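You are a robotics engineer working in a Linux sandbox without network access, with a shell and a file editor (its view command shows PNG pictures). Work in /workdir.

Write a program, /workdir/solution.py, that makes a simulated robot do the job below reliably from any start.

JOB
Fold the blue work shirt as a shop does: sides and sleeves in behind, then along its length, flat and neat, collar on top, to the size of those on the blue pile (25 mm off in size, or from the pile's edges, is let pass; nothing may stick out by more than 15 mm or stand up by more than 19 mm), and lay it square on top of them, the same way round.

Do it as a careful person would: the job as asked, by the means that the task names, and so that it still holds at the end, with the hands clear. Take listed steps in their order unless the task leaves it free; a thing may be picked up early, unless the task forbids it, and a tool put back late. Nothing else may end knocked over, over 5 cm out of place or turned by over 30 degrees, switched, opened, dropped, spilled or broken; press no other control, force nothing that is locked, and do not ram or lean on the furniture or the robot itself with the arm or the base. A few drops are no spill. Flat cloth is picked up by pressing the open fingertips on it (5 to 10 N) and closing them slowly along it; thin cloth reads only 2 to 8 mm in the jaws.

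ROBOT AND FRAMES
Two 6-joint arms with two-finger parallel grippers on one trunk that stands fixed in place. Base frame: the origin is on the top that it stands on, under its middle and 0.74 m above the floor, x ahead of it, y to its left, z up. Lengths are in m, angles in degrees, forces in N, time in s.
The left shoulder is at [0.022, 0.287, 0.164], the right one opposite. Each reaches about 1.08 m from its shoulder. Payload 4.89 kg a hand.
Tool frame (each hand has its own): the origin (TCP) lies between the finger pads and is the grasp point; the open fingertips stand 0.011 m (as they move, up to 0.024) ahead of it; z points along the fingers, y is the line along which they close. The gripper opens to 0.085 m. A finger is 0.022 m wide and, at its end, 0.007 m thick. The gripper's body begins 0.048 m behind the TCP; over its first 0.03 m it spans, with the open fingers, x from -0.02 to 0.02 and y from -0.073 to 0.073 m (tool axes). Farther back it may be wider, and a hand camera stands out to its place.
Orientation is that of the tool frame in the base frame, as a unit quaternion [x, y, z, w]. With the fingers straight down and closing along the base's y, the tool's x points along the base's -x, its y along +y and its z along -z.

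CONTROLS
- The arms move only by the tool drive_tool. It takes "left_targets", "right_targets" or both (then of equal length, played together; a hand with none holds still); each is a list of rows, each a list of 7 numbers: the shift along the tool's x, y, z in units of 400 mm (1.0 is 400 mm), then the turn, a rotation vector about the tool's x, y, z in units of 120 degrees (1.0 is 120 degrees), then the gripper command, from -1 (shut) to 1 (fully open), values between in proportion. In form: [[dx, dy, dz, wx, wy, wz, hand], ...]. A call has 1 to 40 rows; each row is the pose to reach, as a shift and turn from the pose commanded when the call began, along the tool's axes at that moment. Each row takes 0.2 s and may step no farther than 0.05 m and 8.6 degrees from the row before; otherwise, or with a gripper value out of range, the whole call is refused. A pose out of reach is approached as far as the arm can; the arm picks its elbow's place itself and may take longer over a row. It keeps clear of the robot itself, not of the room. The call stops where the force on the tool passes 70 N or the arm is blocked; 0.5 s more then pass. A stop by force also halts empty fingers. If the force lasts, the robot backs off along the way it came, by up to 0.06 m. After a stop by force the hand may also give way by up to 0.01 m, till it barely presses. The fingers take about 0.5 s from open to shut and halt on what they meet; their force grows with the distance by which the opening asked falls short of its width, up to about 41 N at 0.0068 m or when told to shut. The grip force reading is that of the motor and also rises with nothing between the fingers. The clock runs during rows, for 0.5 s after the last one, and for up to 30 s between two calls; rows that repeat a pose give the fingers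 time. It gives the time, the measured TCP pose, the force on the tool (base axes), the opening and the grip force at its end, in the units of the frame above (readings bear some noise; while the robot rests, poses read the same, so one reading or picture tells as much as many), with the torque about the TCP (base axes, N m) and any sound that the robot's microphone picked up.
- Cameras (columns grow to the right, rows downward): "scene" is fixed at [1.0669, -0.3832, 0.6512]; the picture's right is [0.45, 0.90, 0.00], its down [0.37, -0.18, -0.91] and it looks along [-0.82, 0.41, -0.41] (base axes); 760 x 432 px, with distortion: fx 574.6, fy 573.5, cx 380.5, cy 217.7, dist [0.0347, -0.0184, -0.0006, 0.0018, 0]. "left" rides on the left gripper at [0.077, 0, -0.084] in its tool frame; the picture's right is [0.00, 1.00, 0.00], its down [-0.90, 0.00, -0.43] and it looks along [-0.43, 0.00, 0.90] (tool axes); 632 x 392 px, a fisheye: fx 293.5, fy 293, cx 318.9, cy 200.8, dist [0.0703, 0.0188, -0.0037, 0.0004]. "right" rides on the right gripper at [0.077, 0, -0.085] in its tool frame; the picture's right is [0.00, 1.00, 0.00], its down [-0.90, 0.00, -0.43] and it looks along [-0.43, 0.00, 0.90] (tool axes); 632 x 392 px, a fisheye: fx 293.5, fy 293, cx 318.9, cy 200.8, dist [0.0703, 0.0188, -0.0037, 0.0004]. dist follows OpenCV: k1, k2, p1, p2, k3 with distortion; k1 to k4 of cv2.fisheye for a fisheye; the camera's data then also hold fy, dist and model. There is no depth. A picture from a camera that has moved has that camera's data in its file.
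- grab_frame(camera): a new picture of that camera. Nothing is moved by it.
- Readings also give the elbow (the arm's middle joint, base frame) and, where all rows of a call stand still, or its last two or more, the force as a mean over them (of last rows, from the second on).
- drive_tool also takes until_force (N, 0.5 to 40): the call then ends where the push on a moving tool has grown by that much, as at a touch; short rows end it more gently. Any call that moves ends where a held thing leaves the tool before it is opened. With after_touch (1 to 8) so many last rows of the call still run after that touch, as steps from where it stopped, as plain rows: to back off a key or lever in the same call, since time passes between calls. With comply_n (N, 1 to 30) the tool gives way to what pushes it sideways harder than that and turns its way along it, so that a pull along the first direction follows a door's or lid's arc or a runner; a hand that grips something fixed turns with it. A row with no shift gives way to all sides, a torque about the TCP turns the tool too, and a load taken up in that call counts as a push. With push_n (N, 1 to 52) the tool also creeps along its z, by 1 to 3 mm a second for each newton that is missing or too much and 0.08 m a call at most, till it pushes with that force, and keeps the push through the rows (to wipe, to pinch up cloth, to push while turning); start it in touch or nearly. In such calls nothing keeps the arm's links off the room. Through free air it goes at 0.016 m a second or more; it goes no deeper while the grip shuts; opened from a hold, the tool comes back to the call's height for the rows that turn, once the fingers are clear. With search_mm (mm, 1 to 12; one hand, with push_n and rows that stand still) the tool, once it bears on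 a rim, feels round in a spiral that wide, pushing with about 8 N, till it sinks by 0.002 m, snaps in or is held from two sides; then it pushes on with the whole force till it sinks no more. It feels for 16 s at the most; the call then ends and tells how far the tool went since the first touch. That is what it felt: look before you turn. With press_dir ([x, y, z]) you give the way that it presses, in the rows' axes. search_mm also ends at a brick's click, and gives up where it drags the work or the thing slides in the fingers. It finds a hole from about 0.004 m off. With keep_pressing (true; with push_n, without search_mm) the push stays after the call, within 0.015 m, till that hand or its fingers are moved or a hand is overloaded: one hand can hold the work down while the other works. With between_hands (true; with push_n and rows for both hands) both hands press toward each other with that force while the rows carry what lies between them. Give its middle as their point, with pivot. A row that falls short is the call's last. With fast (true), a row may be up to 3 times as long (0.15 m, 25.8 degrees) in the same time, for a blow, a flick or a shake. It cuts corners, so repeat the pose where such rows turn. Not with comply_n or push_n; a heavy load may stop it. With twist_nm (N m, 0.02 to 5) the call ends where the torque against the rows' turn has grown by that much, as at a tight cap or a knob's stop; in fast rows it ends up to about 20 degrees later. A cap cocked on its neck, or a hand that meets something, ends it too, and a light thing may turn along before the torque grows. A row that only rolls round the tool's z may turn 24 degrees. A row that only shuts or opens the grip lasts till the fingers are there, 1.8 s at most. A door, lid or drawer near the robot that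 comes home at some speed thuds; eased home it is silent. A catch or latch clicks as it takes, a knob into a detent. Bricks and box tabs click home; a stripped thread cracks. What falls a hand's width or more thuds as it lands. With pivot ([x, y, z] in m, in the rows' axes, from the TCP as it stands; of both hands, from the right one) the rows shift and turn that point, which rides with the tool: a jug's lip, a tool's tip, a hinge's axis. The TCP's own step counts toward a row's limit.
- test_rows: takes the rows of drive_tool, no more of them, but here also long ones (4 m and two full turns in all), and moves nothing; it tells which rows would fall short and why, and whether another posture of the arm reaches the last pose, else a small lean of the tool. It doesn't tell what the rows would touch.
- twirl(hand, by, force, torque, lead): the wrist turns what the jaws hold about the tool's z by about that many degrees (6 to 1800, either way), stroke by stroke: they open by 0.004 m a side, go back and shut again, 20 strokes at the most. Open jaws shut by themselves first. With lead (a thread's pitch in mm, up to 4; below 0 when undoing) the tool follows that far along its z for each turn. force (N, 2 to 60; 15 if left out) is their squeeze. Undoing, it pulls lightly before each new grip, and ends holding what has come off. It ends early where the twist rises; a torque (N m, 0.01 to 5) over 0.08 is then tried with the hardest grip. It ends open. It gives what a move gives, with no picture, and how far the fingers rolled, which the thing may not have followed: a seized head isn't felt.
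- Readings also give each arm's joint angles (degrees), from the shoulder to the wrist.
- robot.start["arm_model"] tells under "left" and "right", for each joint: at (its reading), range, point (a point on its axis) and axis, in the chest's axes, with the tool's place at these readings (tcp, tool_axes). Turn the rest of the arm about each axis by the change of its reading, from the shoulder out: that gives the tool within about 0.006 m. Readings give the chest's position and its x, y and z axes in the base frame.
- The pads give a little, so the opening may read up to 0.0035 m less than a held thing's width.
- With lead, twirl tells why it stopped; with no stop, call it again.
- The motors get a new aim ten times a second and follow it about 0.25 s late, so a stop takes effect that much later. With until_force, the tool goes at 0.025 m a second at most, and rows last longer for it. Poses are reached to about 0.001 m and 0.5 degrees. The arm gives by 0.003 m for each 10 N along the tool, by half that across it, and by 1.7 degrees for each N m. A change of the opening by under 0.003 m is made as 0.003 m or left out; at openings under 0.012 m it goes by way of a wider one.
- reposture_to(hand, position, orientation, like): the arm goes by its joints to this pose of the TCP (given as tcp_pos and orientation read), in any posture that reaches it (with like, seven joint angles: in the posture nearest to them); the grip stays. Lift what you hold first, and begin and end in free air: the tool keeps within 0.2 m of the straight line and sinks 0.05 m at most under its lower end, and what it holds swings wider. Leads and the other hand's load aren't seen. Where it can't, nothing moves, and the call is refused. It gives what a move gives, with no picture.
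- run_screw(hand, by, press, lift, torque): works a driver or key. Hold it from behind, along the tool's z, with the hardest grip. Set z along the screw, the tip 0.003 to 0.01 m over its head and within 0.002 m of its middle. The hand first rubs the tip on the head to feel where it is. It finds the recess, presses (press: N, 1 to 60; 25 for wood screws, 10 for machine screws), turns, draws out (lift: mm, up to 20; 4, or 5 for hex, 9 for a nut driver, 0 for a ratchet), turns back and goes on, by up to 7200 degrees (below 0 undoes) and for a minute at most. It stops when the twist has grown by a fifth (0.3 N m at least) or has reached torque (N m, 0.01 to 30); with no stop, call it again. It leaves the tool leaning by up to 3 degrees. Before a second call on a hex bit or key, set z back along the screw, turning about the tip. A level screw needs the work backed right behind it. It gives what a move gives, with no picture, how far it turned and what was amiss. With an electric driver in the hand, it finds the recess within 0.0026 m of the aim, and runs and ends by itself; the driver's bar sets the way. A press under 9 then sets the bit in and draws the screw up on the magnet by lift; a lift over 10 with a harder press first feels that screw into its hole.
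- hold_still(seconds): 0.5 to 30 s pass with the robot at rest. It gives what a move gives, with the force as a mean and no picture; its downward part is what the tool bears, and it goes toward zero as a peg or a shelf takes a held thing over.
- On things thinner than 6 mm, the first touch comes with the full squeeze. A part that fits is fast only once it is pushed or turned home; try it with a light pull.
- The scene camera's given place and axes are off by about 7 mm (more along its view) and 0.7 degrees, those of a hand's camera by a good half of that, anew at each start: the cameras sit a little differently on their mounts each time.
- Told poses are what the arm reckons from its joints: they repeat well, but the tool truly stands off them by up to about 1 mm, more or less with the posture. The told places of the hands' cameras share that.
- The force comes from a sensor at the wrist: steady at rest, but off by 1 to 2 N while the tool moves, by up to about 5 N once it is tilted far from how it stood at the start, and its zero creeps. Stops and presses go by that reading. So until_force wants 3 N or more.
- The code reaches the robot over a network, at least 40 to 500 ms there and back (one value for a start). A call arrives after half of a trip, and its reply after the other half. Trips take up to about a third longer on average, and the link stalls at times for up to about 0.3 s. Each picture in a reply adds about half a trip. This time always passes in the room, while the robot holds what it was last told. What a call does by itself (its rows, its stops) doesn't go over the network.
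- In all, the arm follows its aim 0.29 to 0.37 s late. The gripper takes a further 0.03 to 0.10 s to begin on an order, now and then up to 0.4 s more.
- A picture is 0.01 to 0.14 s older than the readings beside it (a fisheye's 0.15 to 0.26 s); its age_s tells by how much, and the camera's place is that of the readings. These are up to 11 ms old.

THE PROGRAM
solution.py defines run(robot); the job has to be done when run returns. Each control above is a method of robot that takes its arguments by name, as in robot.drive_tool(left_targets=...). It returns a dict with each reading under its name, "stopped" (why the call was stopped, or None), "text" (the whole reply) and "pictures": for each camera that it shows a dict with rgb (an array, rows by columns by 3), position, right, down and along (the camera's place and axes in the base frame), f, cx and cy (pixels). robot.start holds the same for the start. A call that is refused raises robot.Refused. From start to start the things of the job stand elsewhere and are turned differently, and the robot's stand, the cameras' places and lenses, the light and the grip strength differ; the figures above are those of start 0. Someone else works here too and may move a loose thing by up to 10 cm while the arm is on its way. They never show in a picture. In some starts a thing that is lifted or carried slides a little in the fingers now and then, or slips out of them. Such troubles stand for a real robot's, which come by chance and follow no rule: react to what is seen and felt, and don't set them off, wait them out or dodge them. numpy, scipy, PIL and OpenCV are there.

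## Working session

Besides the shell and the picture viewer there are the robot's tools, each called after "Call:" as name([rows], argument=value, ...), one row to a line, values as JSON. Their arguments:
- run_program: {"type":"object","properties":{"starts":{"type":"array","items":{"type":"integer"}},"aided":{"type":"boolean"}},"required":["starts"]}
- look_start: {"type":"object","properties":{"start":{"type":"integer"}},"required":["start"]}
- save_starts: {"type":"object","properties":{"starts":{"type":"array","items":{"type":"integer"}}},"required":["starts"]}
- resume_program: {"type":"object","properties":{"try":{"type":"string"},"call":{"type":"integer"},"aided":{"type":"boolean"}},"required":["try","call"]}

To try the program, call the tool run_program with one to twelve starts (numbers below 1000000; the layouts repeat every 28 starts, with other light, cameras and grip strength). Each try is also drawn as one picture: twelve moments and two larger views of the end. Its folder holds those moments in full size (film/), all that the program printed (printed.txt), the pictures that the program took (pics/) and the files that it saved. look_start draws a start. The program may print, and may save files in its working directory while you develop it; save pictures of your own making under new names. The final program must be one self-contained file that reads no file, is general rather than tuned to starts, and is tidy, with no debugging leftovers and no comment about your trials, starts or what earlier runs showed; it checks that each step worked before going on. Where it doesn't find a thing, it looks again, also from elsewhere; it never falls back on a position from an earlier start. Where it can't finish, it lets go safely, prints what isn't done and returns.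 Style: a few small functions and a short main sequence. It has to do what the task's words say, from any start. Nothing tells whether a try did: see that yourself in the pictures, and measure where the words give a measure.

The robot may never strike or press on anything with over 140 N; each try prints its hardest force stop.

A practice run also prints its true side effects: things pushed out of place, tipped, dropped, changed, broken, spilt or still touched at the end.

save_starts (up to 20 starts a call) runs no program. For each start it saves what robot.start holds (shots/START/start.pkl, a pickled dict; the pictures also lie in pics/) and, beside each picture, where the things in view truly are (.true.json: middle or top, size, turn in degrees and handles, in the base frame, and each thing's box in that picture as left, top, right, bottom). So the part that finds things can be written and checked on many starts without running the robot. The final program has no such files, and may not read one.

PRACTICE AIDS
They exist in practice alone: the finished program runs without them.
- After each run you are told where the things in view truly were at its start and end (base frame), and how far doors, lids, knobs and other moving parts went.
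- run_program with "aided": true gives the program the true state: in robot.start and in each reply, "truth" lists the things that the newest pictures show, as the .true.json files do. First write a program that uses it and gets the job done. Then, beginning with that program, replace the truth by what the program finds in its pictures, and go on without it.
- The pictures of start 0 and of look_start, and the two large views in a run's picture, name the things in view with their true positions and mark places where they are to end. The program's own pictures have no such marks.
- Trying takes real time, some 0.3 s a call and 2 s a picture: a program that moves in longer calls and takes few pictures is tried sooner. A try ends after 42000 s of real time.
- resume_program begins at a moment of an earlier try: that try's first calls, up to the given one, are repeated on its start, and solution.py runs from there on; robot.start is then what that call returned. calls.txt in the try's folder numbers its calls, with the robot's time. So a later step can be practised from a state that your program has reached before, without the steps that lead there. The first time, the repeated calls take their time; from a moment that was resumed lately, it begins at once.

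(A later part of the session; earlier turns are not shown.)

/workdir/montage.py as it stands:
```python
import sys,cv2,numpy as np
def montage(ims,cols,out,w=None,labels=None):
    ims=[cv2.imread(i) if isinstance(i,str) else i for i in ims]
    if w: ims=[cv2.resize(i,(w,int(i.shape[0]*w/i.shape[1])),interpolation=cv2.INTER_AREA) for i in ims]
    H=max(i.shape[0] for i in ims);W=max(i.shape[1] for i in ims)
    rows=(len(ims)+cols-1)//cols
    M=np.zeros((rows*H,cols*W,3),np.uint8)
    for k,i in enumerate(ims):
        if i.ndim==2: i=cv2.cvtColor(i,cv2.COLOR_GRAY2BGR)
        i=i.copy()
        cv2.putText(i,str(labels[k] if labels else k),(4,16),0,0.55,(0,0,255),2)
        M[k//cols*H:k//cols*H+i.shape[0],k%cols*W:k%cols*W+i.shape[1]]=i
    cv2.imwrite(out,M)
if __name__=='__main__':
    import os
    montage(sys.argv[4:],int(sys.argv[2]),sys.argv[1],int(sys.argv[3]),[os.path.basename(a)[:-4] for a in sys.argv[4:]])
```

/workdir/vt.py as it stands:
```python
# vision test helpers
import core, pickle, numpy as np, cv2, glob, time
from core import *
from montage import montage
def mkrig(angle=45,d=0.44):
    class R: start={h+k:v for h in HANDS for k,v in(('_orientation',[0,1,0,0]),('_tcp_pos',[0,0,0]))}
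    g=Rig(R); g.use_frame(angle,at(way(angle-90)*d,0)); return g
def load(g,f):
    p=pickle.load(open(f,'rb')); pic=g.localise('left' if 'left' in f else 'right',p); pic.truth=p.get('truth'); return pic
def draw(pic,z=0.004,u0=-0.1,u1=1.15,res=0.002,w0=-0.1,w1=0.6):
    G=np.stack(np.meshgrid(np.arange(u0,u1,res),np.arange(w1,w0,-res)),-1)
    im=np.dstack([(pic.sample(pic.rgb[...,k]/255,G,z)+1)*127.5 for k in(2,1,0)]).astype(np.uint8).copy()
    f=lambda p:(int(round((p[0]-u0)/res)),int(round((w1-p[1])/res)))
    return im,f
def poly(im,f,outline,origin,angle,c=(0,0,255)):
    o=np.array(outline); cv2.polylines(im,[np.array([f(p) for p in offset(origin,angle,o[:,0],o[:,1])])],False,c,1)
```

```bash
cd /workdir && sed -n 1,420p core.py
```

```text
"""Fold the blue work shirt and lay it on the blue pile.

The work is done in the table's frame: u runs along the front edge toward the
robot's left, w from that edge inward, z up. A hand's place is its fingertips'.
"""
import re
from collections import namedtuple

import cv2
import numpy as np
from scipy.spatial.transform import Rotation

HANDS = ("left", "right")
SIDE = {"left": 1, "right": -1}
OTHER = {"left": "right", "right": "left"}
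OPEN, SHUT = 0.085, 0.0

# Parts of the flat shirt's outline as (from the hem, across), cloth on their left.
HEM_CORNER = [(0.0, -0.05), (0.0, -0.215), (0.2, -0.22)]
SLEEVE = [(0.395, -0.245), (0.37, -0.284), (0.487, -0.366), (0.59, -0.2), (0.625, -0.125)]
NECK = [(0.575, -0.225), (0.59, -0.2), (0.645, -0.08), (0.628, -0.045), (0.625, 0.0),
        (0.628, 0.045), (0.645, 0.08), (0.617, 0.14)]
PILE = [(-0.175, 0.133), (-0.175, -0.133), (0.0, -0.138), (0.145, -0.138), (0.177, -0.072), (0.168, -0.04),
        (0.168, 0.04), (0.177, 0.072), (0.145, 0.138), (0.0, 0.138), (-0.175, 0.133)]
FOLDED = (0.282, 0.369)
STRIP = (0.265, 0.675)

CELL = 0.003
GRID = np.stack(np.meshgrid(np.arange(-0.6, 1.3, CELL), np.arange(-0.1, 0.6, CELL), indexing="ij"), -1)

ATTEMPTS, CHECK = 4, True
STRETCH, CROSS, CLOSE = 0.035, 0.004, (1, 1, 0.5, 0)
SIDE_PINCH, LENGTH_PINCH = 0.065, 0.065
TURN_W, TURN_Z, END_W, IRON_Z, RISE, STRIP_U = 0.372, 0.245, 0.05, 0.3, 0.035, 0.11
ROLL_Z, INSET, TOP_PINCH, TOP_LEAN, TOP_ALONG, PRESS, PARK = 0.25, 0.026, 0.068, 7, 0.225, 5, 0.955
HALF, TOP_TAUT, TOP_LIFT, TAPER = 0.143, 0.004, 0.06, 0.935
BEYOND, FINAL, PRESS_AT = (0.018, 0.026), (0.013, 0.012), (0.08, -0.13)
ROLL_U, ROLL_MID, THIN = 0.52, (0.3, 0.22, 0.1, 0.08), 0.008

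Slab = namedtuple("Slab", "centre collar width length ragged", defaults=[0])


class Trouble(Exception):
    """A step did not work."""


def way(angle):
    return np.array([np.cos(np.radians(angle)), np.sin(np.radians(angle))])


def way3(vector):
    return vector / np.linalg.norm(vector)


def bearing(vector):
    return np.degrees(np.arctan2(vector[1], vector[0]))


def offset(origin, angle, along, across=0.0):
    """The point(s) so far along the direction `angle` from origin, and so far to its left."""
    return origin + np.multiply.outer(along, way(angle)) + np.multiply.outer(across, way(angle + 90))


def at(point, z):
    return np.array([point[0], point[1], z])


def leaning(lean, toward):
    return Rotation.from_rotvec(np.radians(lean) * at(way(toward - 90), 0))


def fingers(yaw, lean=0, toward=None):
    """Fingers down and closing across `yaw`, then leant to point toward a direction."""
    upright = Rotation.from_euler("z", yaw, degrees=True) * Rotation.from_quat([0, 1, 0, 0])
    return leaning(lean, yaw if toward is None else toward) * upright


def to_tips(turn, opening):
    """From the TCP to the fingertips."""
    ahead = np.interp(opening, [0.017, 0.034, 0.051, 0.068, 0.085], [0.024, 0.0232, 0.0209, 0.0166, 0.011])
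    return turn.apply([0, 0, ahead])


class Rig:
    """The two arms and their cameras, seen from the table's frame."""

    def __init__(self, robot):
        self.robot, self.state = robot, robot.start
        self.pose = {hand: (None, None, OPEN) for hand in HANDS}
        self.white, self.pile = {}, None
        self.use_frame(0.0, np.zeros(3))

    def use_frame(self, angle, origin):
        self.angle, self.origin = angle, origin
        self.into = Rotation.from_euler("z", -angle, degrees=True)
        for hand in HANDS:
            self.pose[hand] = self.measured(hand)

    def local(self, point):
        return self.into.apply(np.asarray(point) - self.origin)

    def tips(self, hand):
        return self.pose[hand][0]

    def holds(self, hand):
        return self.pose[hand][2] == SHUT and 0.0007 < self.state[hand + "_gripper_width"] < 0.03

    def measured(self, hand):
        turn = self.into * Rotation.from_quat(self.state[hand + "_orientation"])
        opening = self.pose[hand][2]
        return self.local(self.state[hand + "_tcp_pos"]) + to_tips(turn, opening), turn, opening

    def shoulder(self, hand):
        return self.local([0.06, 0.42 * SIDE[hand], 0.164])

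    def reaches(self, hand, tips, turn):
        axis = turn.apply([0, 0, 1])
        wrist = tips - 0.266 * axis - self.shoulder(hand)
        swing = np.degrees(np.arcsin(min(1, 0.134 / np.hypot(*wrist[:2]))))
        sideways = at(way(bearing(wrist) + SIDE[hand] * swing + 90), 0)
        return np.linalg.norm(wrist - 0.1 * way3(np.cross(axis, sideways)) - (wrist @ sideways) * sideways) < 0.80

    def within_reach(self, hand, tips, turn):
        """Lean the tool away from its shoulder as far as the arm's length asks for."""
        turns = (leaning(lean, bearing(tips - self.shoulder(hand))) * turn for lean in range(0, 90, 2))
        return next((leant for leant in turns if self.reaches(hand, tips, leant)), turn)

    def move(self, step=0.049, rest=0, options=None, **ways):
        """Take the hands through waypoints (tips, turn, opening); what is None or left out stays."""
        paths = {hand: [self.pose[hand]] for hand in ways}
        for leg, points in enumerate(zip(*ways.values())):
            legs, count = {}, 1
            for hand, point in zip(ways, points):
                old = paths[hand][-1]
                tips, turn, opening = (o if n is None else n for o, n in zip(old, (*point, None, None, None)))
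                tips = np.array(tips, float)
                turn = self.within_reach(hand, tips, turn)
                spin = (old[1].inv() * turn).as_rotvec()
                shift = np.linalg.norm(tips - old[0]) + 0.024 * np.linalg.norm(spin) + 0.34 * abs(opening - old[2])
                count = max(count, shift / (step[leg] if np.ndim(step) else step), np.linalg.norm(spin) / 0.145)
                legs[hand] = old, tips - old[0], spin, opening
            for hand, (old, shift, spin, opening) in legs.items():
                paths[hand] += [(old[0] + t * shift, old[1] * Rotation.from_rotvec(t * spin),
                                 old[2] * (1 - t) + t * opening)
                                for t in np.linspace(0, 1, int(np.ceil(count)) + 1)[1:]]
        self.play({hand: path[1:] + path[-1:] * rest for hand, path in paths.items()}, **(options or {}))

    def play(self, paths, **options):
        """Send poses as rows, in as few calls as may be, and see that they were reached."""
        while all(paths.values()):
            rows = {hand: [self.row(hand, pose) for pose in path[:40]] for hand, path in paths.items()}
            far = [i for hand in rows for i, row in enumerate(rows[hand]) if np.linalg.norm(row[3:6]) > 1.4]
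            count = min(far + [len(part) for part in rows.values()])
            self.state = self.robot.drive_tool(**{hand + "_targets": rows[hand][:count] for hand in rows}, **options)
            lost = re.search(r"row (\d+) .* the held thing left", self.state["stopped"] or "")
            if lost:
                rest = {hand: path[int(lost[1]) - 1:] for hand, path in paths.items()}
                for hand in rest:
                    self.pose[hand] = *self.pose[hand][:2], rest[hand][0][2]
                    self.pose[hand] = self.measured(hand)
                return self.move(options=options, **rest)
            for hand in paths:
                self.pose[hand] = paths[hand][count - 1]
            off = max(np.linalg.norm(self.measured(hand)[0] - self.tips(hand)) for hand in paths)
            if options or self.state["stopped"] or off > 0.015:
                for hand in paths:
                    self.pose[hand] = self.measured(hand)
                if not options:
                    raise Trouble(self.state["stopped"] or "a move fell short")
            paths = {hand: path[count:] for hand, path in paths.items()}

    def row(self, hand, pose):
        (here, facing, before), (tips, turn, opening) = self.pose[hand], pose
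        shift = facing.inv().apply(tips - to_tips(turn, opening) - here + to_tips(facing, before))
        spin = (facing.inv() * turn).as_rotvec(degrees=True)
        return [*map(float, shift / 0.4), *map(float, spin / 120), float(2 * opening / OPEN - 1)]

    def look(self, hand):
        reply = self.robot.grab_frame(camera=hand)
        self.state = {**self.state, **reply}
        self.pose = {hand: self.measured(hand) for hand in HANDS}
        return self.localise(hand, reply["pictures"][hand])

    def localise(self, hand, shot):
        """A hand camera's picture, with the table's white and the shirt's blue made out."""
        picture = Picture(shot, self.local(shot["position"]),
                          self.into.apply([shot[axis] for axis in ("right", "down", "along")]))
        rgb = picture.rgb
        if hand not in self.white:
            top = rgb[(rgb.min(2) > 0.6 * np.percentile(rgb[..., 1], 95)) & (rgb[..., 0] > 0.8 * rgb[..., 2])]
            self.white[hand] = np.median(top, 0)
        red, green, blue = np.moveaxis(rgb / self.white[hand], 2, 0)
        hue = (green - red) / np.maximum(blue - red, 0.01)
        picture.cloth = (red < 0.75 * blue) & (blue > 0.16) & (hue > 0.29) & (hue < 0.53)
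        picture.floor = (green > 1.1 * red) & (green > 1.05 * blue) & (green < 0.6)
        picture.table = (red > 0.8 * blue) & (red > 0.55)
        return picture


class Picture:
    """A fisheye picture with its camera's place and axes."""

    def __init__(self, shot, position, axes):
        self.rgb = cv2.GaussianBlur(np.asarray(shot["rgb"], np.float32), (0, 0), 0.7)
        self.position, self.axes = position, axes
        self.lens = np.array([[shot["f"], 0, shot["cx"]], [0, shot["fy"], shot["cy"]], [0, 0, 1.0]])
        self.dist = np.array(shot["dist"], float)

    def sample(self, mask, points, z):
        """For an array of (u, w) at height z: 1 in the mask, -1 outside it, 0 out of view."""
        seen = (np.dstack([points, np.full(points.shape[:2], z)]) - self.position) @ self.axes.T
        radius = np.hypot(seen[..., 0], seen[..., 1]) + 1e-9
        angle = np.arctan2(radius, seen[..., 2])
        scale = angle * np.polyval([*self.dist[::-1], 1], np.minimum(angle, 1.3) ** 2) / radius
        pixels = (seen[..., :2] * scale[..., None] * np.diag(self.lens)[:2] + self.lens[:2, 2]).astype(np.float32)
        return cv2.remap(mask.astype(np.float32) * 2 - 1, pixels[..., 0], pixels[..., 1], cv2.INTER_LINEAR)

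    def rays(self, mask):
        pixels = np.argwhere(mask)[:, None, ::-1].astype(float)
        flat = cv2.fisheye.undistortPoints(pixels, self.lens, self.dist)[:, 0]
        rays = np.column_stack([flat, np.ones(len(flat))]) @ self.axes
        return rays / np.linalg.norm(rays, axis=1, keepdims=True)


# Finding things

def largest(mask):
    mask = cv2.morphologyEx(mask.astype(np.uint8), cv2.MORPH_OPEN, np.ones((3, 3), np.uint8))
    count, labels, stats, _ = cv2.connectedComponentsWithStats(mask)
    return labels == (1 + np.argmax(stats[1:, cv2.CC_STAT_AREA]) if count > 1 else -1)


def find_edge(pictures):
    """The table's front edge as the angle and origin of a frame, from base-frame pictures."""
    grid = np.stack(np.meshgrid(np.arange(0.1, 1.0, CELL), np.arange(-0.5, 0.6, CELL), indexing="ij"), -1)
    points = []
    for picture in pictures:
        table, floor = (cv2.blur(picture.sample(mask, grid, 0), (5, 5)) for mask in (picture.table, picture.floor))
        points += list(grid[(table > -0.5) & (floor > -0.5)])
    points = np.reshape(points, (-1, 2))
    votes = [np.histogram(points @ way(angle - 90), 100, (0, 1))[0] for angle in range(180)]
    angle, distance = np.unravel_index(np.argmax(votes), (180, 100))
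    points = points[abs(points @ way(angle - 90) - (distance + 0.5) / 100) < 0.012]
    if len(points) < 150:
        return None
    along = np.linalg.svd(points - points.mean(0), full_matrices=False)[2][0]
    angle = bearing(along) % 180
    return angle, at(way(angle - 90) * (points.mean(0) @ way(angle - 90)), 0)


def top_view(picture, z=0.004, pile=None):
    """Where cloth lies on GRID (1) and where not (-1); the pile's place is left open (0)."""
    view = picture.sample(picture.cloth, GRID, z)
    if pile:
        along, across = ((GRID - pile.centre) @ way(pile.collar - turn) for turn in (0, 90))
        view[(across > -pile.width / 2 - 0.008) & (abs(along) < pile.length / 2 + 0.03)] = 0
    return view


def match(view, outline, angles):
    """Fit an outline to a top view: the fit (1 at best), its origin and its angle."""
    outline = np.array(outline)
    middle = outline.mean(0)
    band = np.array([(*offset(a - middle, bearing(b - a), along, depth), np.sign(depth))
                     for a, b in zip(outline, outline[1:])
                     for along in np.arange(0, np.linalg.norm(b - a), CELL)
                     for depth in (-0.012, -0.007, -0.002, 0.002, 0.007, 0.012)])
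    half = int(np.hypot(band[:, 0], band[:, 1]).max() / CELL) + 2
    fits = []
    for angle in angles:
        kernel = np.zeros((2 * half + 1, 2 * half + 1), np.float32)
        cells = np.round(offset(0, angle, band[:, 0], band[:, 1]) / CELL).astype(int) + half
        np.add.at(kernel, tuple(cells.T), band[:, 2] / len(band))
        fit = cv2.filter2D(view, -1, kernel, borderType=cv2.BORDER_CONSTANT)
        best = np.unravel_index(np.argmax(fit), fit.shape)
        fits.append((float(fit[best]), offset(GRID[best], angle, *-middle), angle))
    return max(fits, key=lambda found: found[0])


def find_pile(picture, beyond):
    """The pile, which lies at a greater u than `beyond`."""
    view = np.minimum(top_view(picture), top_view(picture, 0.035)) * (GRID[..., 0] > beyond)
    fit, centre, collar = match(view, PILE, range(60, 121, 3))
    fit, centre, collar = match(view, PILE, collar + np.arange(-2.5, 2.6, 0.5))
    return Slab(centre, collar, *FOLDED) if fit > 0.3 else None


def find_parking(picture):
    """The u to which the pile can be pushed out of the way: within reach, and safe from the table's end."""
    floor = picture.sample(picture.floor, GRID, 0)[:, abs(GRID[0, :, 1] - 0.2) < 0.15] > 0
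    beyond = GRID[(floor.mean(1) > 0.5) & (GRID[:, 0, 0] > 0.5), 0, 0]
    return np.min(beyond - 0.066, initial=PARK)


def find_hold(picture, pile):
    """Where to take up the loose shirt, with which hand, and whether it is heaped up there.

    Unless it is, that is its outermost corner: a sleeve, for the left hand, lies farther out than the hem.
    """
    heap, flat = (largest((top_view(picture, z, pile) > 0) & (GRID[..., 1] > 0.005)) for z in (0.045, 0.004))
    inside = GRID[cv2.distanceTransform(flat.astype(np.uint8), cv2.DIST_L2, 5) * CELL > 0.022]
    if len(inside) * CELL ** 2 < 0.005:
        return None
    middle = GRID[heap].mean(0)
    if np.linalg.norm(GRID[heap] - middle, axis=1).max() < 0.21:
        return middle, "left" if middle[0] > 0.65 else "right", True
    corner = inside[np.argmax(inside @ way(-78))]
    return corner, "left" if corner[1] < 0.145 or corner[0] > 0.72 else "right", False


def find_tip(picture, holder):
    """The ray to the lowest tip of what hangs from the place `holder`."""
    near = picture.cloth.copy()
    if not near.any():
        return None
    rays, gap = picture.rays(near), (holder - picture.position)[:2]
    flat = np.hypot(rays[:, 0], rays[:, 1])
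    height = picture.position[2] + np.linalg.norm(gap) * rays[:, 2] / flat
    aside = rays[:, :2] @ way(bearing(gap) + 90) / flat * np.linalg.norm(gap)
    near[picture.cloth] = (abs(aside) < 0.17) & (height > 0.12) & (rays[:, :2] @ gap > 0)
    shirt = largest(near)[picture.cloth]
    if shirt.sum() < 300:
        return None
    ray = rays[shirt & (height < height[shirt].min() + 0.012)].mean(0)
    return ray / np.linalg.norm(ray)


def meeting(*lines):
    """The point nearest to some lines, each given by a point and a unit direction."""
    across = [np.eye(3) - np.outer(direction, direction) for _, direction in lines]
    return np.linalg.solve(sum(across), sum(m @ point for m, (point, _) in zip(across, lines)))


def find_shoulder(picture, pile):
    """The shoulder seam of the sleeve that lies open toward the edge, and the shirt's direction."""
    fit, origin, angle = match(top_view(picture, pile=pile), SLEEVE, range(-80, -24, 3))
    return (offset(origin, angle, 0.568, -0.195), angle) if fit > 0.63 else None


def find_flat(picture, pile):
    """Two places along the outer side of the spread shirt, and whether it can be folded between them.

    It can if the print lies up and the hem's corner open; else the places are those to turn it over by.
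    """
    view = top_view(picture, pile=pile)
    neck_fit, *neck = match(view, NECK, range(-21, 22, 3))
    hem_fit, *hem = match(view, HEM_CORNER, range(-21, 22, 3))
    if neck_fit < 0.5:
        return None
    ends = offset(*hem, 0.022, -0.13), offset(*neck, 0.585, -HALF)
    chest = offset(*neck, *np.meshgrid(np.arange(0.38, 0.49, CELL), np.arange(-0.09, 0.03, CELL)))
    print_up = (picture.sample(picture.table, chest, 0.004) > 0).mean() > 0.03
    if print_up and hem_fit > 0.7 and abs(np.linalg.norm(ends[1] - ends[0]) - 0.585) < 0.04:
        return ends, True
    points = GRID[largest(view > 0) & (GRID[..., 1] > 0.01)]
    outward = points @ way(neck[1] - 135)
    corner = points[outward > outward.max() - 0.008].mean(0)
    ends = offset(corner, neck[1], 0.022, 0.025), offset(*neck, 0.57, -0.19)
    return (ends, False) if 0.45 < np.linalg.norm(ends[1] - ends[0]) < 0.65 else None


def find_folded(picture, pile, collar, z=0.012):
    """The shirt with its sides folded in, its collar toward about the direction given."""
    points = GRID[largest(top_view(picture, z, pile) > 0)]
    if len(points) * CELL ** 2 < 0.05:
        return None
    for refine in (True, True, False):
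        along, across = points @ way(collar), points @ way(collar + 90)
        stations = np.arange(along.min() + 0.04, along.max() - 0.08, 0.01)
        sides = np.array([np.percentile(across[abs(along - station) < 0.005], [0, 100]) for station in stations])
        collar += refine * bearing((1, np.polyfit(stations, sides.mean(1), 1)[0]))
    right, left = np.median(sides, 0)
    near = np.median([along[abs(across - line) < 0.005].min() for line in np.linspace(right + 0.03, left - 0.03, 9)])
    neck = np.percentile(across[along > along.max() - 0.022], [0, 100]).mean()
    ragged = max(across.max() - left, right - across.min(), near - along.min(), abs(neck - (right + left) / 2) / 2)
    centre = offset(0, collar, (near + along.max()) / 2, (right + left) / 2)
    return Slab(centre, collar, left - right, along.max() - near, ragged)


def find_overhang(picture, pile):
    """How far cloth stands out beyond the pile's edges."""
    view = top_view(picture, 0.05) * (np.linalg.norm(GRID - pile.centre, axis=2) < 0.35)
    points = GRID[largest(view > 0)] - pile.centre
    if len(points) * CELL ** 2 < 0.05:
        return None
    return max(abs(points @ way(pile.collar)).max() - pile.length / 2,
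               abs(points @ way(pile.collar + 90)).max() - pile.width / 2)


def seek(rig, what, find, u=0.5, w=0.3):
    """Look down on the table with the left hand, from other places too, till find(picture) answers."""
    for du, dw in ((0, 0), (-0.08, -0.08), (0.08, 0.05)):
        rig.move(rest=1, left=[((u + du, w + dw, 0.54), fingers(-90, -3), OPEN)])
        found = find(rig.look("left"))
        if found is not None:
            return found
    raise Trouble(f"{what} was not found")


# Handling cloth

def pinch(rig, places, opening, base=0.0):
    """Press the open fingertips on the cloth and shut them. places: hand -> (point, turn)."""
    rig.move(step=[0.049, 0.049, 0.04, 0.012], **{
        hand: [(at(point, base + 0.14), turn, opening)] + [(at(point, base + z),) for z in (0.08, 0.02, 0.005)]
        for hand, (point, turn) in places.items()})
    paths = {}
    for hand in places:
        tips, turn, _ = rig.pose[hand]
        tcp = tips - to_tips(turn, opening)
        paths[hand] = [(tcp + to_tips(turn, part * opening), turn, part * opening) for part in CLOSE]
    rig.play(paths, push_n=7)
    if not all(rig.holds(hand) for hand in places):
        raise Trouble("a pinch came up empty")


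def rest_pose(hand):
    return ((0.5, 0.3, 0.54), fingers(-90, -3), OPEN) if hand == "left" else ((0.05, 0.08, 0.35), fingers(0), OPEN)
```

```bash
cd /workdir && sed -n 420,780p core.py
```

```text
def aside(hand):
    return ((0.8, 0.25, 0.45), fingers(-70), OPEN) if hand == "left" else ((0.0, 0.02, 0.35), fingers(0), OPEN)


def release(rig, hands=HANDS):
    """Open a little, draw the fingers back off the cloth and go out of the way."""
    ways = {}
    for hand in hands:
        tips, turn, _ = rig.pose[hand]
        back = tips - 0.06 * turn.apply([0, 0, 1])
        eased = tips + 0.005 * way3(rig.tips(OTHER[hand]) - tips)
        ways[hand] = [(eased,), (eased + (0, 0, 0.004), None, 0.03), (back,), (back + (0, 0, 0.13),), rest_pose(hand)]
    rig.move(step=[0.049, 0.008, 0.025, 0.049, 0.049], **ways)


def follow(rig, **ways):
    """Move both hands, and see that they still have the shirt."""
    rig.move(rest=1, **ways)
    if not all(rig.holds(hand) for hand in HANDS):
        raise Trouble("the shirt slipped out")


def by_hand(holds):
    return {hand: [poses[hand] for poses in holds] for hand in HANDS}


def carry(rig, u, span, path, step=0.04, twist=0, taper=1.0):
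    """Carry the line that both hands hold, along u, through (w, z, lean of the fingers inward)."""
    follow(rig, step=step,
           right=[((u, taper * w, z), fingers(twist, lean, 90)) for w, z, lean in path],
           left=[((u + span, w, z), fingers(0, min(lean, 30), 90)) for w, z, lean in path])


def hang(rig, u, span, height):
    """Lift what both hands hold till it hangs taut in front of the edge."""
    rig.move(**{hand: [(rig.tips(hand) + (0, 0, 0.1),)] for hand in HANDS})
    carry(rig, u, span, [(0.08, 0.38, 0), (-0.04, height, 0)], 0.049)


# The steps

def survey(rig):
    """Find the table's front edge and take its frame."""
    for x in (0.45, 0.35, 0.55):
        rig.move(left=[((x, 0.3, 0.58), fingers(0, -15), OPEN)], right=[((x, -0.18, 0.58), fingers(0, -15), OPEN)])
        edge = find_edge([rig.look(hand) for hand in HANDS])
        if edge:
            rig.use_frame(*edge)
            return rig.move(right=[rest_pose("right")], left=[rest_pose("left")])
    raise Trouble("the table's edge was not found")


def seek_pile(rig, *expected):
    """Look for the pile about the given places along the table."""
    rig.pile = seek(rig, "the pile", lambda picture: find_pile(picture, min(expected) - 0.25), min(expected[0], 0.75))
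    return rig.pile


def pushing(rig, pile, sense, gap):
    """The left fingertips, level with each other, behind the pile for a push along u in the given sense."""
    place = offset(pile.centre, pile.collar, 0, sense * (pile.width / 2 + gap))
    turns = [fingers(pile.collar - 90, lean) for lean in np.arange(8 * sense, 40, 2)]
    return place, next((turn for turn in turns if rig.reaches("left", at(place, 0.02), turn)), turns[-1])


def slide_pile(rig, centre, collar):
    """Push the pile along the table with the left hand's fingertips; gives where it then lies."""
    pile = seek_pile(rig, rig.pile.centre[0])
    for _ in range(4):
        du, dw = centre - pile.centre
        if abs(du) < 0.02:
            return pile
        goal = pile._replace(centre=pile.centre + (du, np.clip(dw, -0.15 * abs(du), 0.15 * abs(du))),
                             collar=pile.collar + np.clip(collar - pile.collar, -60 * abs(du), 60 * abs(du)))
        (start, turn), (end, turned) = pushing(rig, pile, np.sign(du), 0.035), pushing(rig, goal, np.sign(du), 0.01)
        rig.move(left=[(at(start, 0.2), turn, OPEN), (at(start, 0.05), turn)])
        rig.move(step=0.005, options={"until_force": 8}, left=[(at(start, 0.007), turn)])
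        if rig.tips("left")[2] < 0.013:
            rig.move(step=0.02, left=[(at(end, 0.006), turned), (at(end - (0.03 * np.sign(du), 0), 0.015),)])
        rig.move(left=[(at(rig.tips("left"), 0.2),)])
        pile = seek_pile(rig, goal.centre[0], pile.centre[0])
    raise Trouble("the pile did not slide")


def feel_top(rig, pile):
    """The pile's height, by touch."""
    rig.move(left=[(at(pile.centre, 0.2), fingers(-45), 0.04), (at(pile.centre, 0.1),)])
    rig.move(step=0.005, options={"until_force": 3}, left=[(at(pile.centre, 0.005),)])
    top = rig.tips("left")[2]
    rig.move(left=[(at(pile.centre, 0.2),)])
    return top


def aloft(rig, hand):
    """Waypoints that hold the shirt up at full length between the arms."""
    place = rig.local([0.40, 0.07, 0])
    yaw = -50 * SIDE[hand] - rig.angle
    return [(at(place, 0.68), fingers(yaw, 50)), (at(place, 1.0), fingers(yaw, 95))]


def watching(rig, hand, z):
    yaw = -135 * SIDE[hand] - rig.angle
    return at(offset(rig.local([0.40, 0.07, 0])[:2], yaw, -0.26), z), fingers(yaw, 60), OPEN


def pick_up(rig, pile):
    """Take the loose shirt wherever it lies and hold it aloft; gives the hand that has it."""
    for deep in (False, True, True):
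        place, hand, heaped = seek(rig, "the shirt", lambda picture: find_hold(picture, pile), 0.36)
        turn = fingers(bearing(place - rig.shoulder(hand)[:2]))
        other = aside(OTHER[hand]) if (place[0] - 0.45) * SIDE[hand] < 0 else watching(rig, OTHER[hand], 0.45)
        rig.move(**{hand: [(at(place, 0.2), turn, 0.045)], OTHER[hand]: [other]})
        try:
            if heaped and not deep:
                rig.move(rest=1, **{hand: [(at(place, 0.076),), (None, None, SHUT)]})
            else:
                pinch(rig, {hand: (place, turn)}, 0.05)
        except Trouble:
            pass
        rig.move(**{hand: [(at(place, 0.22),)]})
        if rig.holds(hand):
            rig.move(rest=3, **{hand: aloft(rig, hand), OTHER[hand]: [(), watching(rig, OTHER[hand], 0.45)]})
            return hand
        rig.move(**{hand: [rest_pose(hand)]})
    raise Trouble("the shirt could not be picked up")


def sight_tip(rig, hand):
    """The line from this hand's camera to the lowest tip of what the other hand holds."""
    for _ in range(3):
        picture = rig.look(hand)
        ray = find_tip(picture, rig.tips(OTHER[hand]))
        if ray is not None:
            return picture.position, ray
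        rig.move(rest=1, **{hand: [watching(rig, hand, min(rig.tips(hand)[2] + 0.15, 0.62))]})
    raise Trouble("the hanging shirt was not found")


def take_tip(rig, hand):
    """Take the lowest tip of the shirt that the other hand holds aloft; gives its length."""
    holder = rig.tips(OTHER[hand])
    yaw = -87 * SIDE[hand] - rig.angle
    forward = at(way(yaw), 0)
    for _ in range(3):
        first = sight_tip(rig, hand)
        tip = meeting(first, (holder, np.array([0, 0, 1])))
        rig.move(rest=1, **{hand: [(tip - 0.14 * forward, fingers(yaw, 60), OPEN)]})
        tip = meeting(first, sight_tip(rig, hand)) + (0, 0, 0.004)
        rig.move(step=[0.04, 0.02, 0.022], rest=1, **{hand: [
            (tip - 0.04 * forward,), (tip + 0.015 * forward,), (tip + 0.028 * forward - (0, 0, 0.005), None, SHUT)]})
        if rig.holds(hand):
            return np.linalg.norm(rig.tips(hand) - holder)
        rig.move(rest=2, **{hand: [(tip - 0.14 * forward, None, OPEN), watching(rig, hand, tip[2])]})
    raise Trouble("the shirt's lowest tip could not be taken")


def hand_over(rig, hand, length):
    """The other hand lets go, and this one holds the shirt aloft."""
    other, side = OTHER[hand], SIDE[hand]
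    here = rig.local([0.42, 0.07 + 0.12 * side, 0])[:2]
    there = offset(here, (-90 if hand == "left" else 62) - rig.angle, 0.8 * length)
    yaw = -45 * side - rig.angle
    other_yaw = 40 * side - rig.angle
    z = rig.tips(hand)[2]
    rig.move(rest=2, **{
        hand: [(at(here, z),), (at(here, 0.55), fingers(yaw, 5)), (), (), *aloft(rig, hand)],
        other: [(at(0.3 * here + 0.7 * there, z + 0.6 * length), fingers(other_yaw, 70)),
                (at(there, 0.55), fingers(other_yaw, 30)), (None, None, OPEN), (),
                (rig.local([0.56, -0.33 * side + 0.07, 0.5]), fingers(85 * side - rig.angle, 45)),
                watching(rig, other, 0.33)]})


def take_diagonal(rig, pile):
    """Regrasp the lowest tip till the hands hold a sleeve's end and the hem corner farthest from it."""
    hand = OTHER[pick_up(rig, pile)]
    for enough in (0.705, 0.705, 0.665, 0.665, 0.56, 0.56):
        length = take_tip(rig, hand)
        if hand == "right" and length > enough:
            return length
        hand_over(rig, hand, length)
        hand = OTHER[hand]
    raise Trouble("the shirt's corners were not found")


def lay_diagonal(rig, length):
    """Draw the shirt onto the table by its diagonal; the left hand lets go."""
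    path = [(0.03, 0.5, 25), (0.07, 0.42, 15), (0.31, 0.2, 0), (0.35, 0.08, 0)]
    follow(rig, step=0.045,
           right=[((0.25, 0.08, 0.41), fingers(20, 55))] + [((0.15, w, z), fingers(0, lean)) for w, z, lean in path],
           left=[((0.62, 0.14, 0.79), fingers(-70, 70))]
           + [((0.165 + min(length, 0.765), w, z), fingers(-70, 8 + 1.4 * lean, -45)) for w, z, lean in path])
    rig.move(left=[(None, None, OPEN), (), ((0.82, 0.32, 0.28),)])


def spread(rig, pile):
    """Lay the shirt out flat, held by a hem corner and the shoulder over it."""
    for _ in range(4):
        lay_diagonal(rig, take_diagonal(rig, pile))
        try:
            shoulder, angle = seek(rig, "the shoulder", lambda picture: find_shoulder(picture, pile))
        except Trouble:  # the sleeve is hidden, or the right hand has it and not the hem
            rig.move(right=[(None, None, OPEN), (), (rig.tips("right") + (0, 0, 0.1),), rest_pose("right")])
            continue
        pinch(rig, {"left": (shoulder, fingers(angle))}, 0.05)
        return lay_out(rig, 0.58)
    raise Trouble("the shirt could not be spread")


def lay_out(rig, span):
    """Hang the shirt, draw it over the edge onto the table and leave it there."""
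    hang(rig, 0.1, span, 0.52)
    carry(rig, 0.1, span, [(0.0, 0.48, 0), (0.38, 0.09, 15), (0.44, 0.018, 30)], twist=30)
    release(rig)


def take_fold_line(rig, pile):
    """Turn the shirt over till it lies open and print up, and pinch its outer fold line; gives the line's length."""
    for _ in range(5):
        ends, ready = seek(rig, "the flat shirt", lambda picture: find_flat(picture, pile))
        turn, span = fingers(bearing(ends[1] - ends[0])), np.linalg.norm(ends[1] - ends[0])
        pinch(rig, {"right": (ends[0], turn), "left": (ends[1], turn)}, SIDE_PINCH if ready else 0.05)
        if ready:
            return span
        lay_out(rig, span + 0.02)
    raise Trouble("the shirt would not lie flat")


def fold_sides(rig, u, span):
    """Lift the shirt by the fold line held, lay the other side down, and the body back over both."""
    span += STRETCH
    hang(rig, u, span, 0.5)
    carry(rig, u, span, [(-0.04, IRON_Z, 0), (0.2, (IRON_Z + TURN_Z) / 2, 30), (TURN_W, TURN_Z, 48)], taper=TAPER)
    carry(rig, u, span, [(TURN_W - 0.03, 0.2 + RISE, 48), (TURN_W - 0.12, 0.19 + RISE, 45),
                               (END_W + 0.04, 0.035, 35), (END_W, 0.014, 35)], 0.03, taper=TAPER)
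    release(rig)


def crosswise(shirt, along, z, lean=0):
    """A hold on both sides of the shirt, so far from its lower end, the fingers closing lengthwise."""
    half = shirt.width / 2 - 0.02 + CROSS * (z > 0.01)
    return {hand: (at(offset(shirt.centre, shirt.collar, along - shirt.length / 2, SIDE[hand] * half), z),
                   leaning(lean, shirt.collar) * fingers(shirt.collar - 90 * SIDE[hand], 5)) for hand in HANDS}


def fold_length(rig, pile, strip):
    """Lift the strip where it is to be folded, and draw that line out over the hem, which rolls under."""
    line = strip.length - pile.length
    end = 0.055 - strip.centre[0] + strip.length / 2
    pinch(rig, crosswise(strip, line, 0), LENGTH_PINCH)
    a, b, c, d = ROLL_MID
    path = [(line + 0.02, 0.04), (ROLL_U, ROLL_Z), (end + a, b), (end + c, d), (end + 0.025, 0.035), (end, 0.018)]
    follow(rig, step=0.03, **by_hand([crosswise(strip, *pose) for pose in path]))
    release(rig)


def turn_packet(rig, packet, centre, collar):
    """Press on the folded shirt with both hands and slide it round to a new place."""
    def hold(part, z):
        middle = packet.centre + min(1, 2 * part) * (centre - packet.centre)
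        toward = packet.collar + part * (collar - packet.collar)
        return {hand: (at(offset(middle, toward, PRESS_AT[hand == "right"]), z),
                       fingers(toward - 90 - 90 * SIDE[hand], 8), OPEN) for hand in HANDS}

    rig.move(**{hand: [pose] for hand, pose in hold(0, 0.14).items()})
    rig.move(step=[0.04, 0.01], **{hand: [hold(0, z)[hand] for z in (0.04, 0.017)] for hand in HANDS})
    parts = [0, *np.linspace(0, 1, 21), 1]
    rig.play({hand: [hold(part, 0.017)[hand] for part in parts] for hand in HANDS}, push_n=PRESS)
    rig.move(**{hand: [hold(1, 0.2)[hand], rest_pose(hand)] for hand in HANDS})


def lay_on_pile(rig, pile, packet, top):
    """Take the folded shirt by the side next to the pile and draw it up onto the pile."""
    def hold(part, z, lean, beyond=BEYOND):
        centre = packet.centre + part * (pile.centre - packet.centre)
        collar = packet.collar + part * (pile.collar - packet.collar)
        taut = TOP_TAUT * (z > 0.01)
        along = {"right": 0.03 - taut, "left": far + taut}
        across = {hand: INSET - packet.width / 2 + part * (TOP_PINCH / 2 - gain) for hand, gain in zip(HANDS[::-1], beyond)}
        return {hand: (at(offset(centre, collar, along[hand] - packet.length / 2, across[hand]), z),
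                       leaning(lean, collar + 90) * fingers(collar - 90 - 90 * SIDE[hand], 5)) for hand in HANDS}

    far = TOP_ALONG
    pinch(rig, hold(0, 0, TOP_LEAN), TOP_PINCH)
    if rig.state["left_gripper_width"] < THIN:  # the layer beneath ends short of this place
        far -= 0.04
        rig.move(step=[0.008, 0.03], left=[(rig.tips("left") + (0, 0, 0.006), None, 0.04), (at(rig.tips("left"), 0.1),)])
        pinch(rig, {"left": hold(0, 0, TOP_LEAN)["left"]}, TOP_PINCH)
    path = [(0.02, 0.04, TOP_LEAN), (0.15, top + TOP_LIFT, 20), (0.8, top + TOP_LIFT, 20),
            (0.94, top + 0.04, 20), (1, top + 0.02, 20), (1, top + 0.016, 20, FINAL)]
    follow(rig, step=0.022, **by_hand([hold(*pose) for pose in path]))
    release(rig)


def pat_flat(rig, pile, top):
    """Press down the shirt's two long rims."""
    rim = np.array([(-0.135, 0.115), (-0.035, 0.11), (0.065, 0.115), (0.045, 0.08)])
    for side in (-1, 1):
        spots = offset(pile.centre, pile.collar, *(rim[::-side] * (1, side)).T)
        rig.move(left=[(at(spots[0], top + 0.1), fingers(pile.collar - 90), 0.05)])
        rig.move(step=[0.049, 0.025, 0.049, 0.049] * len(spots),
                 left=[(at(spot, top + z),) for spot in spots for z in (0.06, 0.012, 0.012, 0.06)])


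def let_go(rig):
    """Put down whatever is held, away from the pile, and clear the hands."""
    keeper = next((hand for hand in HANDS[::-1] if rig.holds(hand)), None)
    for hand in sorted(HANDS, key=lambda hand: hand == keeper):
        tips, yaw = rig.tips(hand), -50 * SIDE[hand] - rig.angle
        way_out = [(tips + (0, 0, 0.01), None, OPEN), (), (at(tips, max(tips[2], 0.2)),)]
        if hand == keeper:
            way_out = [(at(tips, max(tips[2], 0.2)),), ((0.2, 0.23, 0.72), fingers(yaw, 45)),
                       ((0.2, 0.23, 0.08), fingers(yaw)), (None, None, OPEN), (), ((0.2, 0.23, 0.25),)]
        rig.move(**{hand: way_out + [aside(hand)]})


def seek_folded(rig, pile, collar, size):
    """Look at the shirt after a fold, and see that it came out neat and to size."""
    shirt = seek(rig, "the folded shirt", lambda picture: find_folded(picture, pile, collar), 0.05 + 0.62 * size[1])
    if CHECK and (shirt.ragged > 0.018 or np.abs(np.subtract((shirt.width, shirt.length), size)).max() > 0.024):
        raise Trouble("a fold came out untidy")
    return shirt


def fold(rig, parking, last):
    """One go at the whole job, from a shirt that lies anyhow. Unless it is the last, a poor result is undone."""
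    pile = slide_pile(rig, np.array([parking, rig.pile.centre[1]]), 90)
    spread(rig, pile)
    fold_sides(rig, min(STRIP_U, pile.centre[0] - 0.83), take_fold_line(rig, pile))
    fold_length(rig, pile, seek_folded(rig, pile, 0, STRIP))
    turn_packet(rig, seek_folded(rig, pile, 0, FOLDED), np.array([0.19, pile.centre[1] - 0.005]), 96)
    packet = seek_folded(rig, pile, 90, FOLDED)
    pile = slide_pile(rig, packet.centre + (0.345, 0), packet.collar)
    top = feel_top(rig, pile)
    lay_on_pile(rig, pile, packet, top)
    pat_flat(rig, pile, top)
    overhang = seek(rig, "the pile", lambda picture: find_overhang(picture, pile), pile.centre[0], pile.centre[1])
    if CHECK and overhang > 0.025:
        if not last:
            rig.move(left=[aside("left")])
            pinch(rig, {"right": (pile.centre - (0.08, 0), fingers(0))}, 0.05, top)
        raise Trouble("the shirt does not lie square on the pile")


def run(robot):
    rig = Rig(robot)
    try:
        survey(rig)
        home = seek_pile(rig, 0.6, 0.45)
        parking = seek(rig, "the table", find_parking, 0.6)
        for attempt in range(1, ATTEMPTS + 1):
            try:
                fold(rig, parking, attempt == ATTEMPTS)
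                break
            except Trouble as why:
                print("Not done:" if attempt == ATTEMPTS else "Starting afresh:", why)
                let_go(rig)
        slide_pile(rig, home.centre, home.collar)
    except Trouble as why:
        print("Not done:", why)
```

```bash
cd /workdir && cat dev.py && cat vw.py && cat sm.py && cat ed.py && ls runs | tail -30
```

```text
# ---- development wrapper
import os, sys, time, pickle, inspect, traceback
T0 = time.time()
def log(*a):
    with open('log.txt', 'a') as f: print(*a, file=f)
def chain():
    return 'packet' if any(f.function == 'packet' for f in inspect.stack(0)) else '>'.join(f.function for f in inspect.stack(0)[::-1] if f.frame.f_globals is globals() and f.function not in
                    ('run', 'move', 'play', 'chain', 'call', 'look', 'fold', 'save', 'find_flat', 'spied', '<lambda>', '<listcomp>', '<dictcomp>'))
class Spy:
    def __init__(s, robot):
        s.r, s.start, s.Refused, s.n, s.k, s.last = robot, robot.start, robot.Refused, 0, 0, robot.start
    def save(s, r, cam, where):
        d = dict(r['pictures'][cam]); d['truth'] = r.get('truth'); d['frame'] = (RIG[0].angle, RIG[0].origin); d['where'] = where
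        d['read'] = {k: v for k, v in s.last.items() if k not in ('pictures', 'arm_model', 'truth')}
        d['rgb'] = cv2.imencode('.png', np.asarray(d['rgb']))[1]
        pickle.dump(d, open(f"{s.n:03d}_{where.split('>')[0]}_{cam}.pkl", 'wb'))
        for t in r.get('truth') or []:
            if t['name'] == 'blue work shirt':
                log('      truth', np.round(RIG[0].local(t['own_corners'] + [t['neck']]), 3).tolist(), 'top', t['top_z'], *(['corners', np.round(RIG[0].local(t['corners']), 3).tolist()] if where == 'packet' else []))
    def __getattr__(s, name):
        def call(**kw):
            r = getattr(s.r, name)(**kw); s.n += 1; where = chain(); g = RIG[0]
            if name == 'grab_frame':
                log(s.n, 'look', kw['camera'], where, 'left_tcp_pos' in r); s.save(r, kw['camera'], where); return r
            s.last = r
            log(s.n, where, 't', r['time_s'], 'wall %.0f' % (time.time() - T0), *[
                f"| {h[0]} {np.round(g.local(r[h + '_tcp_pos']), 3).tolist()} w{r[h + '_gripper_width']} F{np.round(g.into.apply(r[h + '_wrist_force']), 1).tolist()}"
                for h in HANDS], r['stopped'] or '', *[l for l in r['text'].split('\n') if any(k in l for k in ('reach', 'short', 'sound', 'heard'))])
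            if any(where.endswith(k) for k in SCENE):
                q = s.r.grab_frame(camera='scene'); s.n += 1; s.save(q, 'scene', where)
            return r
        return call
RIG = []
_init = Rig.__init__
def _new_init(self, robot):
    RIG[:] = [self]; _init(self, robot)
Rig.__init__ = _new_init
def _spy(f):
    def spied(*a, **k):
        out = f(*a, **k)
        with np.printoptions(precision=3, suppress=True, threshold=12): log('   ', f.__name__, out)
        return out
    return spied
for _n in [n for n in list(globals()) if n.startswith('find_') or n in ('take_tip', 'hang', 'feel_top') or n.startswith('judge')]:
    globals()[_n] = _spy(globals()[_n])
_fop, _pat, _ff = lay_on_pile, pat_flat, find_flat
def shot(rig, note):
    log('  --', note); q = rig.robot.r.grab_frame(camera='scene'); rig.robot.n += 1; rig.robot.save(q, 'scene', 'packet')
def stereo(rig, c):
    for du in (-0.07, 0.07):
        rig.move(rest=2, left=[(at(c + (du, -0.0), 0.34), fingers(-90, -15), OPEN)]); rig.look('left')
def packet(rig, pile, top, phase):
    if phase == 0: return stereo(rig, pile.centre)
    stereo(rig, pile.centre)
    if EXTRA:
        for k, (along, across) in enumerate(EXTRA):
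            p = offset(pile.centre, pile.collar, along, across)
            rig.move(step=[0.049, 0.025, 0.049, 0.049, 0.049], left=[(at(p, top + 0.07), fingers(pile.collar - 90), 0.05), (at(p, top + 0.012),), (), (), (at(p, top + 0.07),)])
            shot(rig, f'extra pat {along} {across}')
        stereo(rig, pile.centre)
    u = min(pile.centre[0] - 0.3, 0.2)
    rig.move(rest=1, right=[((u, pile.centre[1], 0.2), fingers(0, 60), OPEN), ((u, pile.centre[1], 0.095),)]); rig.look('right')
    rig.move(right=[(rig.tips('right') + (-0.03, 0, 0.08),), rest_pose('right')])
def pat_flat(rig, pile, top):
    if FAIL_OVER: return
    packet(rig, pile, top, 0); _pat(rig, pile, top)
    try: packet(rig, pile, top, 1)
    except Trouble as e: log('hook', e)
EXTRA = ()
def find_flat(picture, pile):
    global FORCE_FLIP, HEM_CORNER
    keep = HEM_CORNER
    if FORCE_FLIP: FORCE_FLIP -= 1; HEM_CORNER = [(0, 0), (0.1, 0), (0, 0.0001)]
    out = _ff(picture, pile); HEM_CORNER = keep
    return out
FORCE_FLIP = FAIL_FLAT = STOP_STRIP = FAIL_STRIP = FAIL_PACKET = FAIL_OVER = 0
_tf, _fl = take_fold_line, fold_length
def take_fold_line(rig, pile):
    global FAIL_FLAT
    if FAIL_FLAT: FAIL_FLAT -= 1; raise Trouble('forced')
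    return _tf(rig, pile)
_fo = find_overhang
def find_overhang(*a):
    global FAIL_OVER
    out = _fo(*a)
    if FAIL_OVER: FAIL_OVER = 0; return 0.05
    return out
def lay_on_pile(*a):
    global FAIL_PACKET
    if FAIL_PACKET: FAIL_PACKET = 0; raise Trouble('forced')
    return _fop(*a)
def fold_length(*a):
    global FAIL_STRIP
    if FAIL_STRIP: FAIL_STRIP = 0; raise Trouble('forced')
    if STOP_STRIP: raise KeyError('stop')
    return _fl(*a)
_run = run
SCENE = PATS = ()
SIDEVIEW = True
def run(robot):
    start = int(os.getcwd().split('start')[-1])
    globals().update(COMMON); globals().update(LANES.get(start, {})); log('lane', start, COMMON, LANES.get(start))
    spy = Spy(robot)
    try:
        _run(spy)
    except Exception:
        log(traceback.format_exc())
    log('end')
# vw.py cols width pattern... : montage of saved pictures; hand-camera pictures from above are rectified
from vt import *
import sys,os
def get(f):
    p=pickle.load(open(f,'rb'))
    if p['rgb'].ndim<3: p['rgb']=cv2.imdecode(p['rgb'],1)
    return p
def pic(f,g=None):
    p=get(f); h='left' if 'left' in f else 'right'
    if g is None: g=mkrig()
    if h not in g.white:
        g.localise(h,get(sorted(glob.glob(os.path.dirname(f)+f'/*_{h}.pkl'))[0]))
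    g.use_frame(*p['frame']); q=g.localise(h,p); q.truth=p['truth']; q.read=p['read']; q.g=g; return q
def image(f,res=0.002,**k):
    p=get(f)
    if 'scene' in f or p['along'][2]>-0.85: return p['rgb'][...,::-1].copy()
    return draw(pic(f),res=res,**k)[0]
if __name__=='__main__':
    F=[f for a in sys.argv[3:] for f in sorted(glob.glob('runs/'+a))]
    k=eval('dict(%s)'%os.environ.get('K',''))
    montage([image(f,**k) for f in F],int(sys.argv[1]),'v/a.png',int(sys.argv[2]) or None,[f.split('start')[-1][:-4] for f in F]); print(len(F))
# sm.py run_prefix : short summary of logs
import sys,glob,re
for d in sorted(glob.glob('runs/'+sys.argv[1]+'*')):
    try: L=open(d+'/log.txt').read().split('\n')
    except: continue
    o=[];top=''
    for l in L:
        l=l.replace('np.float64','').replace('array','')
        m=re.search(r'truth.* top ([\d.]+)',l)
        if m: top=m[1]
        n=lambda k=3:' '.join('%.*f'%(k,float(x)) for x in re.findall(r'-?\d+\.\d*(?:e-?\d+)?',l))
        if l.startswith('    take_tip'): o.append('tip '+n(2))
        elif 'find_shoulder' in l: o.append('sh '+('None' if 'None' in l else n(2)))
        elif 'find_flat' in l: o.append('flat '+('None' if 'None' in l else 'True' if 'True' in l else 'False'))
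        elif 'find_folded' in l: o.append('\n   F '+n()+' top '+top)
        elif 'find_overhang' in l: o.append('over '+n()+' top '+top)
        elif '>pinch t' in l and re.search(r'w0\.0[01]',l) and ('length' in l or 'lay_on' in l): o.append('jaw '+' '.join(re.findall(r'w(0\.0[01]\d*)',l)))
        elif 'packet False' in l and 'left' in l: o.append('(pre-pat top %s)'%top)
        elif 'stopped' in l and 'as was asked' not in l: o.append('STOP '+l[:50]+l[l.index('stopped'):][:80])
        elif 'Error' in l or l.startswith('hook'): o.append(l)
    w=[x for l in L for x in re.findall(r'wall (\d+)',l)]
    print(d[5:],'wall',w[-1] if w else '',' | '.join(o))
s=open('/workdir/core.py').read()
def rep(a,b):
    global s
    assert s.count(a)==1,(a,s.count(a)); s=s.replace(a,b)
def between(a,b,new):
    global s
    i=s.index(a); j=s.index(b,i+1) if b else len(s); s=s[:i]+new+s[j:]
def done(): open('/workdir/core.py','w').write(s)
020_start174
020_start176
020_start178
020_start179
021_start196
021_start197
021_start198
021_start199
021_start202
021_start207
022_start224
022_start225
022_start228
022_start231
022_start233
022_start234
023_start266
023_start267
023_start268
023_start270
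023_start271
023_start272
023_start274
023_start275
023_start278
024_start20
024_start21
024_start22
024_start50
024_start78
```

```bash
cd /workdir && cat vt.py && cat t12.py && ls runs/023_start266 | head -80
```

```text
# vision test helpers
import core, pickle, numpy as np, cv2, glob, time
from core import *
from montage import montage
def mkrig(angle=45,d=0.44):
    class R: start={h+k:v for h in HANDS for k,v in(('_orientation',[0,1,0,0]),('_tcp_pos',[0,0,0]))}
    g=Rig(R); g.use_frame(angle,at(way(angle-90)*d,0)); return g
def load(g,f):
    p=pickle.load(open(f,'rb')); pic=g.localise('left' if 'left' in f else 'right',p); pic.truth=p.get('truth'); return pic
def draw(pic,z=0.004,u0=-0.1,u1=1.15,res=0.002,w0=-0.1,w1=0.6):
    G=np.stack(np.meshgrid(np.arange(u0,u1,res),np.arange(w1,w0,-res)),-1)
    im=np.dstack([(pic.sample(pic.rgb[...,k]/255,G,z)+1)*127.5 for k in(2,1,0)]).astype(np.uint8).copy()
    f=lambda p:(int(round((p[0]-u0)/res)),int(round((w1-p[1])/res)))
    return im,f
def poly(im,f,outline,origin,angle,c=(0,0,255)):
    o=np.array(outline); cv2.polylines(im,[np.array([f(p) for p in offset(origin,angle,o[:,0],o[:,1])])],False,c,1)
import mock,core,kin,numpy as np,pickle
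from core import *
np.set_printoptions(precision=2,suppress=True,linewidth=200)
m=mock.Mock(15,45,0.51); g=Rig(m); g.use_frame(45,at(way(-45)*0.51,0))
def setp(h,p):
    t,R,o=p; R=g.within_reach(h,np.array(t),R); g.pose[h]=(np.array(t),R,o)
rec=[]
g.play=lambda paths,**k:rec.append(paths)
for hand in ('right','left'):
  for L in (0.5,0.64,0.68,0.75):
    o=OTHER[hand]; setp(o,(*aloft(g,o)[1],0)); setp(hand,(g.tips(o)-(0,0,L),fingers(-87*SIDE[hand]-45,60),0))
    hand_over(g,hand,L); P=rec[-1]
    for h in P:
        E=np.array([kin.ik(h,g.into.inv().apply(t-to_tips(R,op))+g.origin,g.into.inv()*R)[1] for t,R,op in P[h]])
        i=E[:,2,0].argmin(); print(hand,L,h,'elbow',E[i,2],'w1',E[i,3],'row',i+1,'of',len(E), ('row12',E[11,2],E[11,3]) if h==o else '')
for d in (0.39,0.51):
  g.use_frame(45,at(way(-45)*d,0))
  for u in (0.9,1.0,1.05,1.1,1.14):
    for w in (0.2,):
      for lean in range(0,60):
        R=fingers(0,lean)
        if (g.within_reach('left',np.array([u,w,0.008]),R)*R.inv()).magnitude()<1e-6: print(d,u,w,lean); break
002_survey_left.pkl
003_survey_right.pkl
006_seek_pile_left.pkl
008_slide_pile_left.pkl
014_slide_pile_left.pkl
016_spread_left.pkl
021_spread_left.pkl
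023_spread_left.pkl
026_spread_right.pkl
028_spread_right.pkl
033_spread_left.pkl
041_take_fold_line_left.pkl
050_seek_folded_left.pkl
056_seek_folded_left.pkl
062_seek_folded_left.pkl
064_slide_pile_left.pkl
070_slide_pile_left.pkl
079_seek_left.pkl
087_slide_pile_left.pkl
093_slide_pile_left.pkl
095_spread_left.pkl
100_spread_left.pkl
102_spread_left.pkl
105_spread_right.pkl
107_spread_right.pkl
110_spread_right.pkl
112_spread_right.pkl
115_spread_left.pkl
117_spread_left.pkl
120_spread_right.pkl
122_spread_right.pkl
125_spread_left.pkl
127_spread_left.pkl
130_spread_right.pkl
132_spread_right.pkl
135_spread_right.pkl
137_spread_right.pkl
142_spread_left.pkl
144_spread_left.pkl
146_spread_left.pkl
149_spread_left.pkl
155_spread_left.pkl
161_spread_right.pkl
163_spread_right.pkl
166_spread_left.pkl
168_spread_left.pkl
171_spread_right.pkl
173_spread_right.pkl
181_slide_pile_left.pkl
187_slide_pile_left.pkl
calls.txt
film.png
log.txt
printed.txt
solution.py
```

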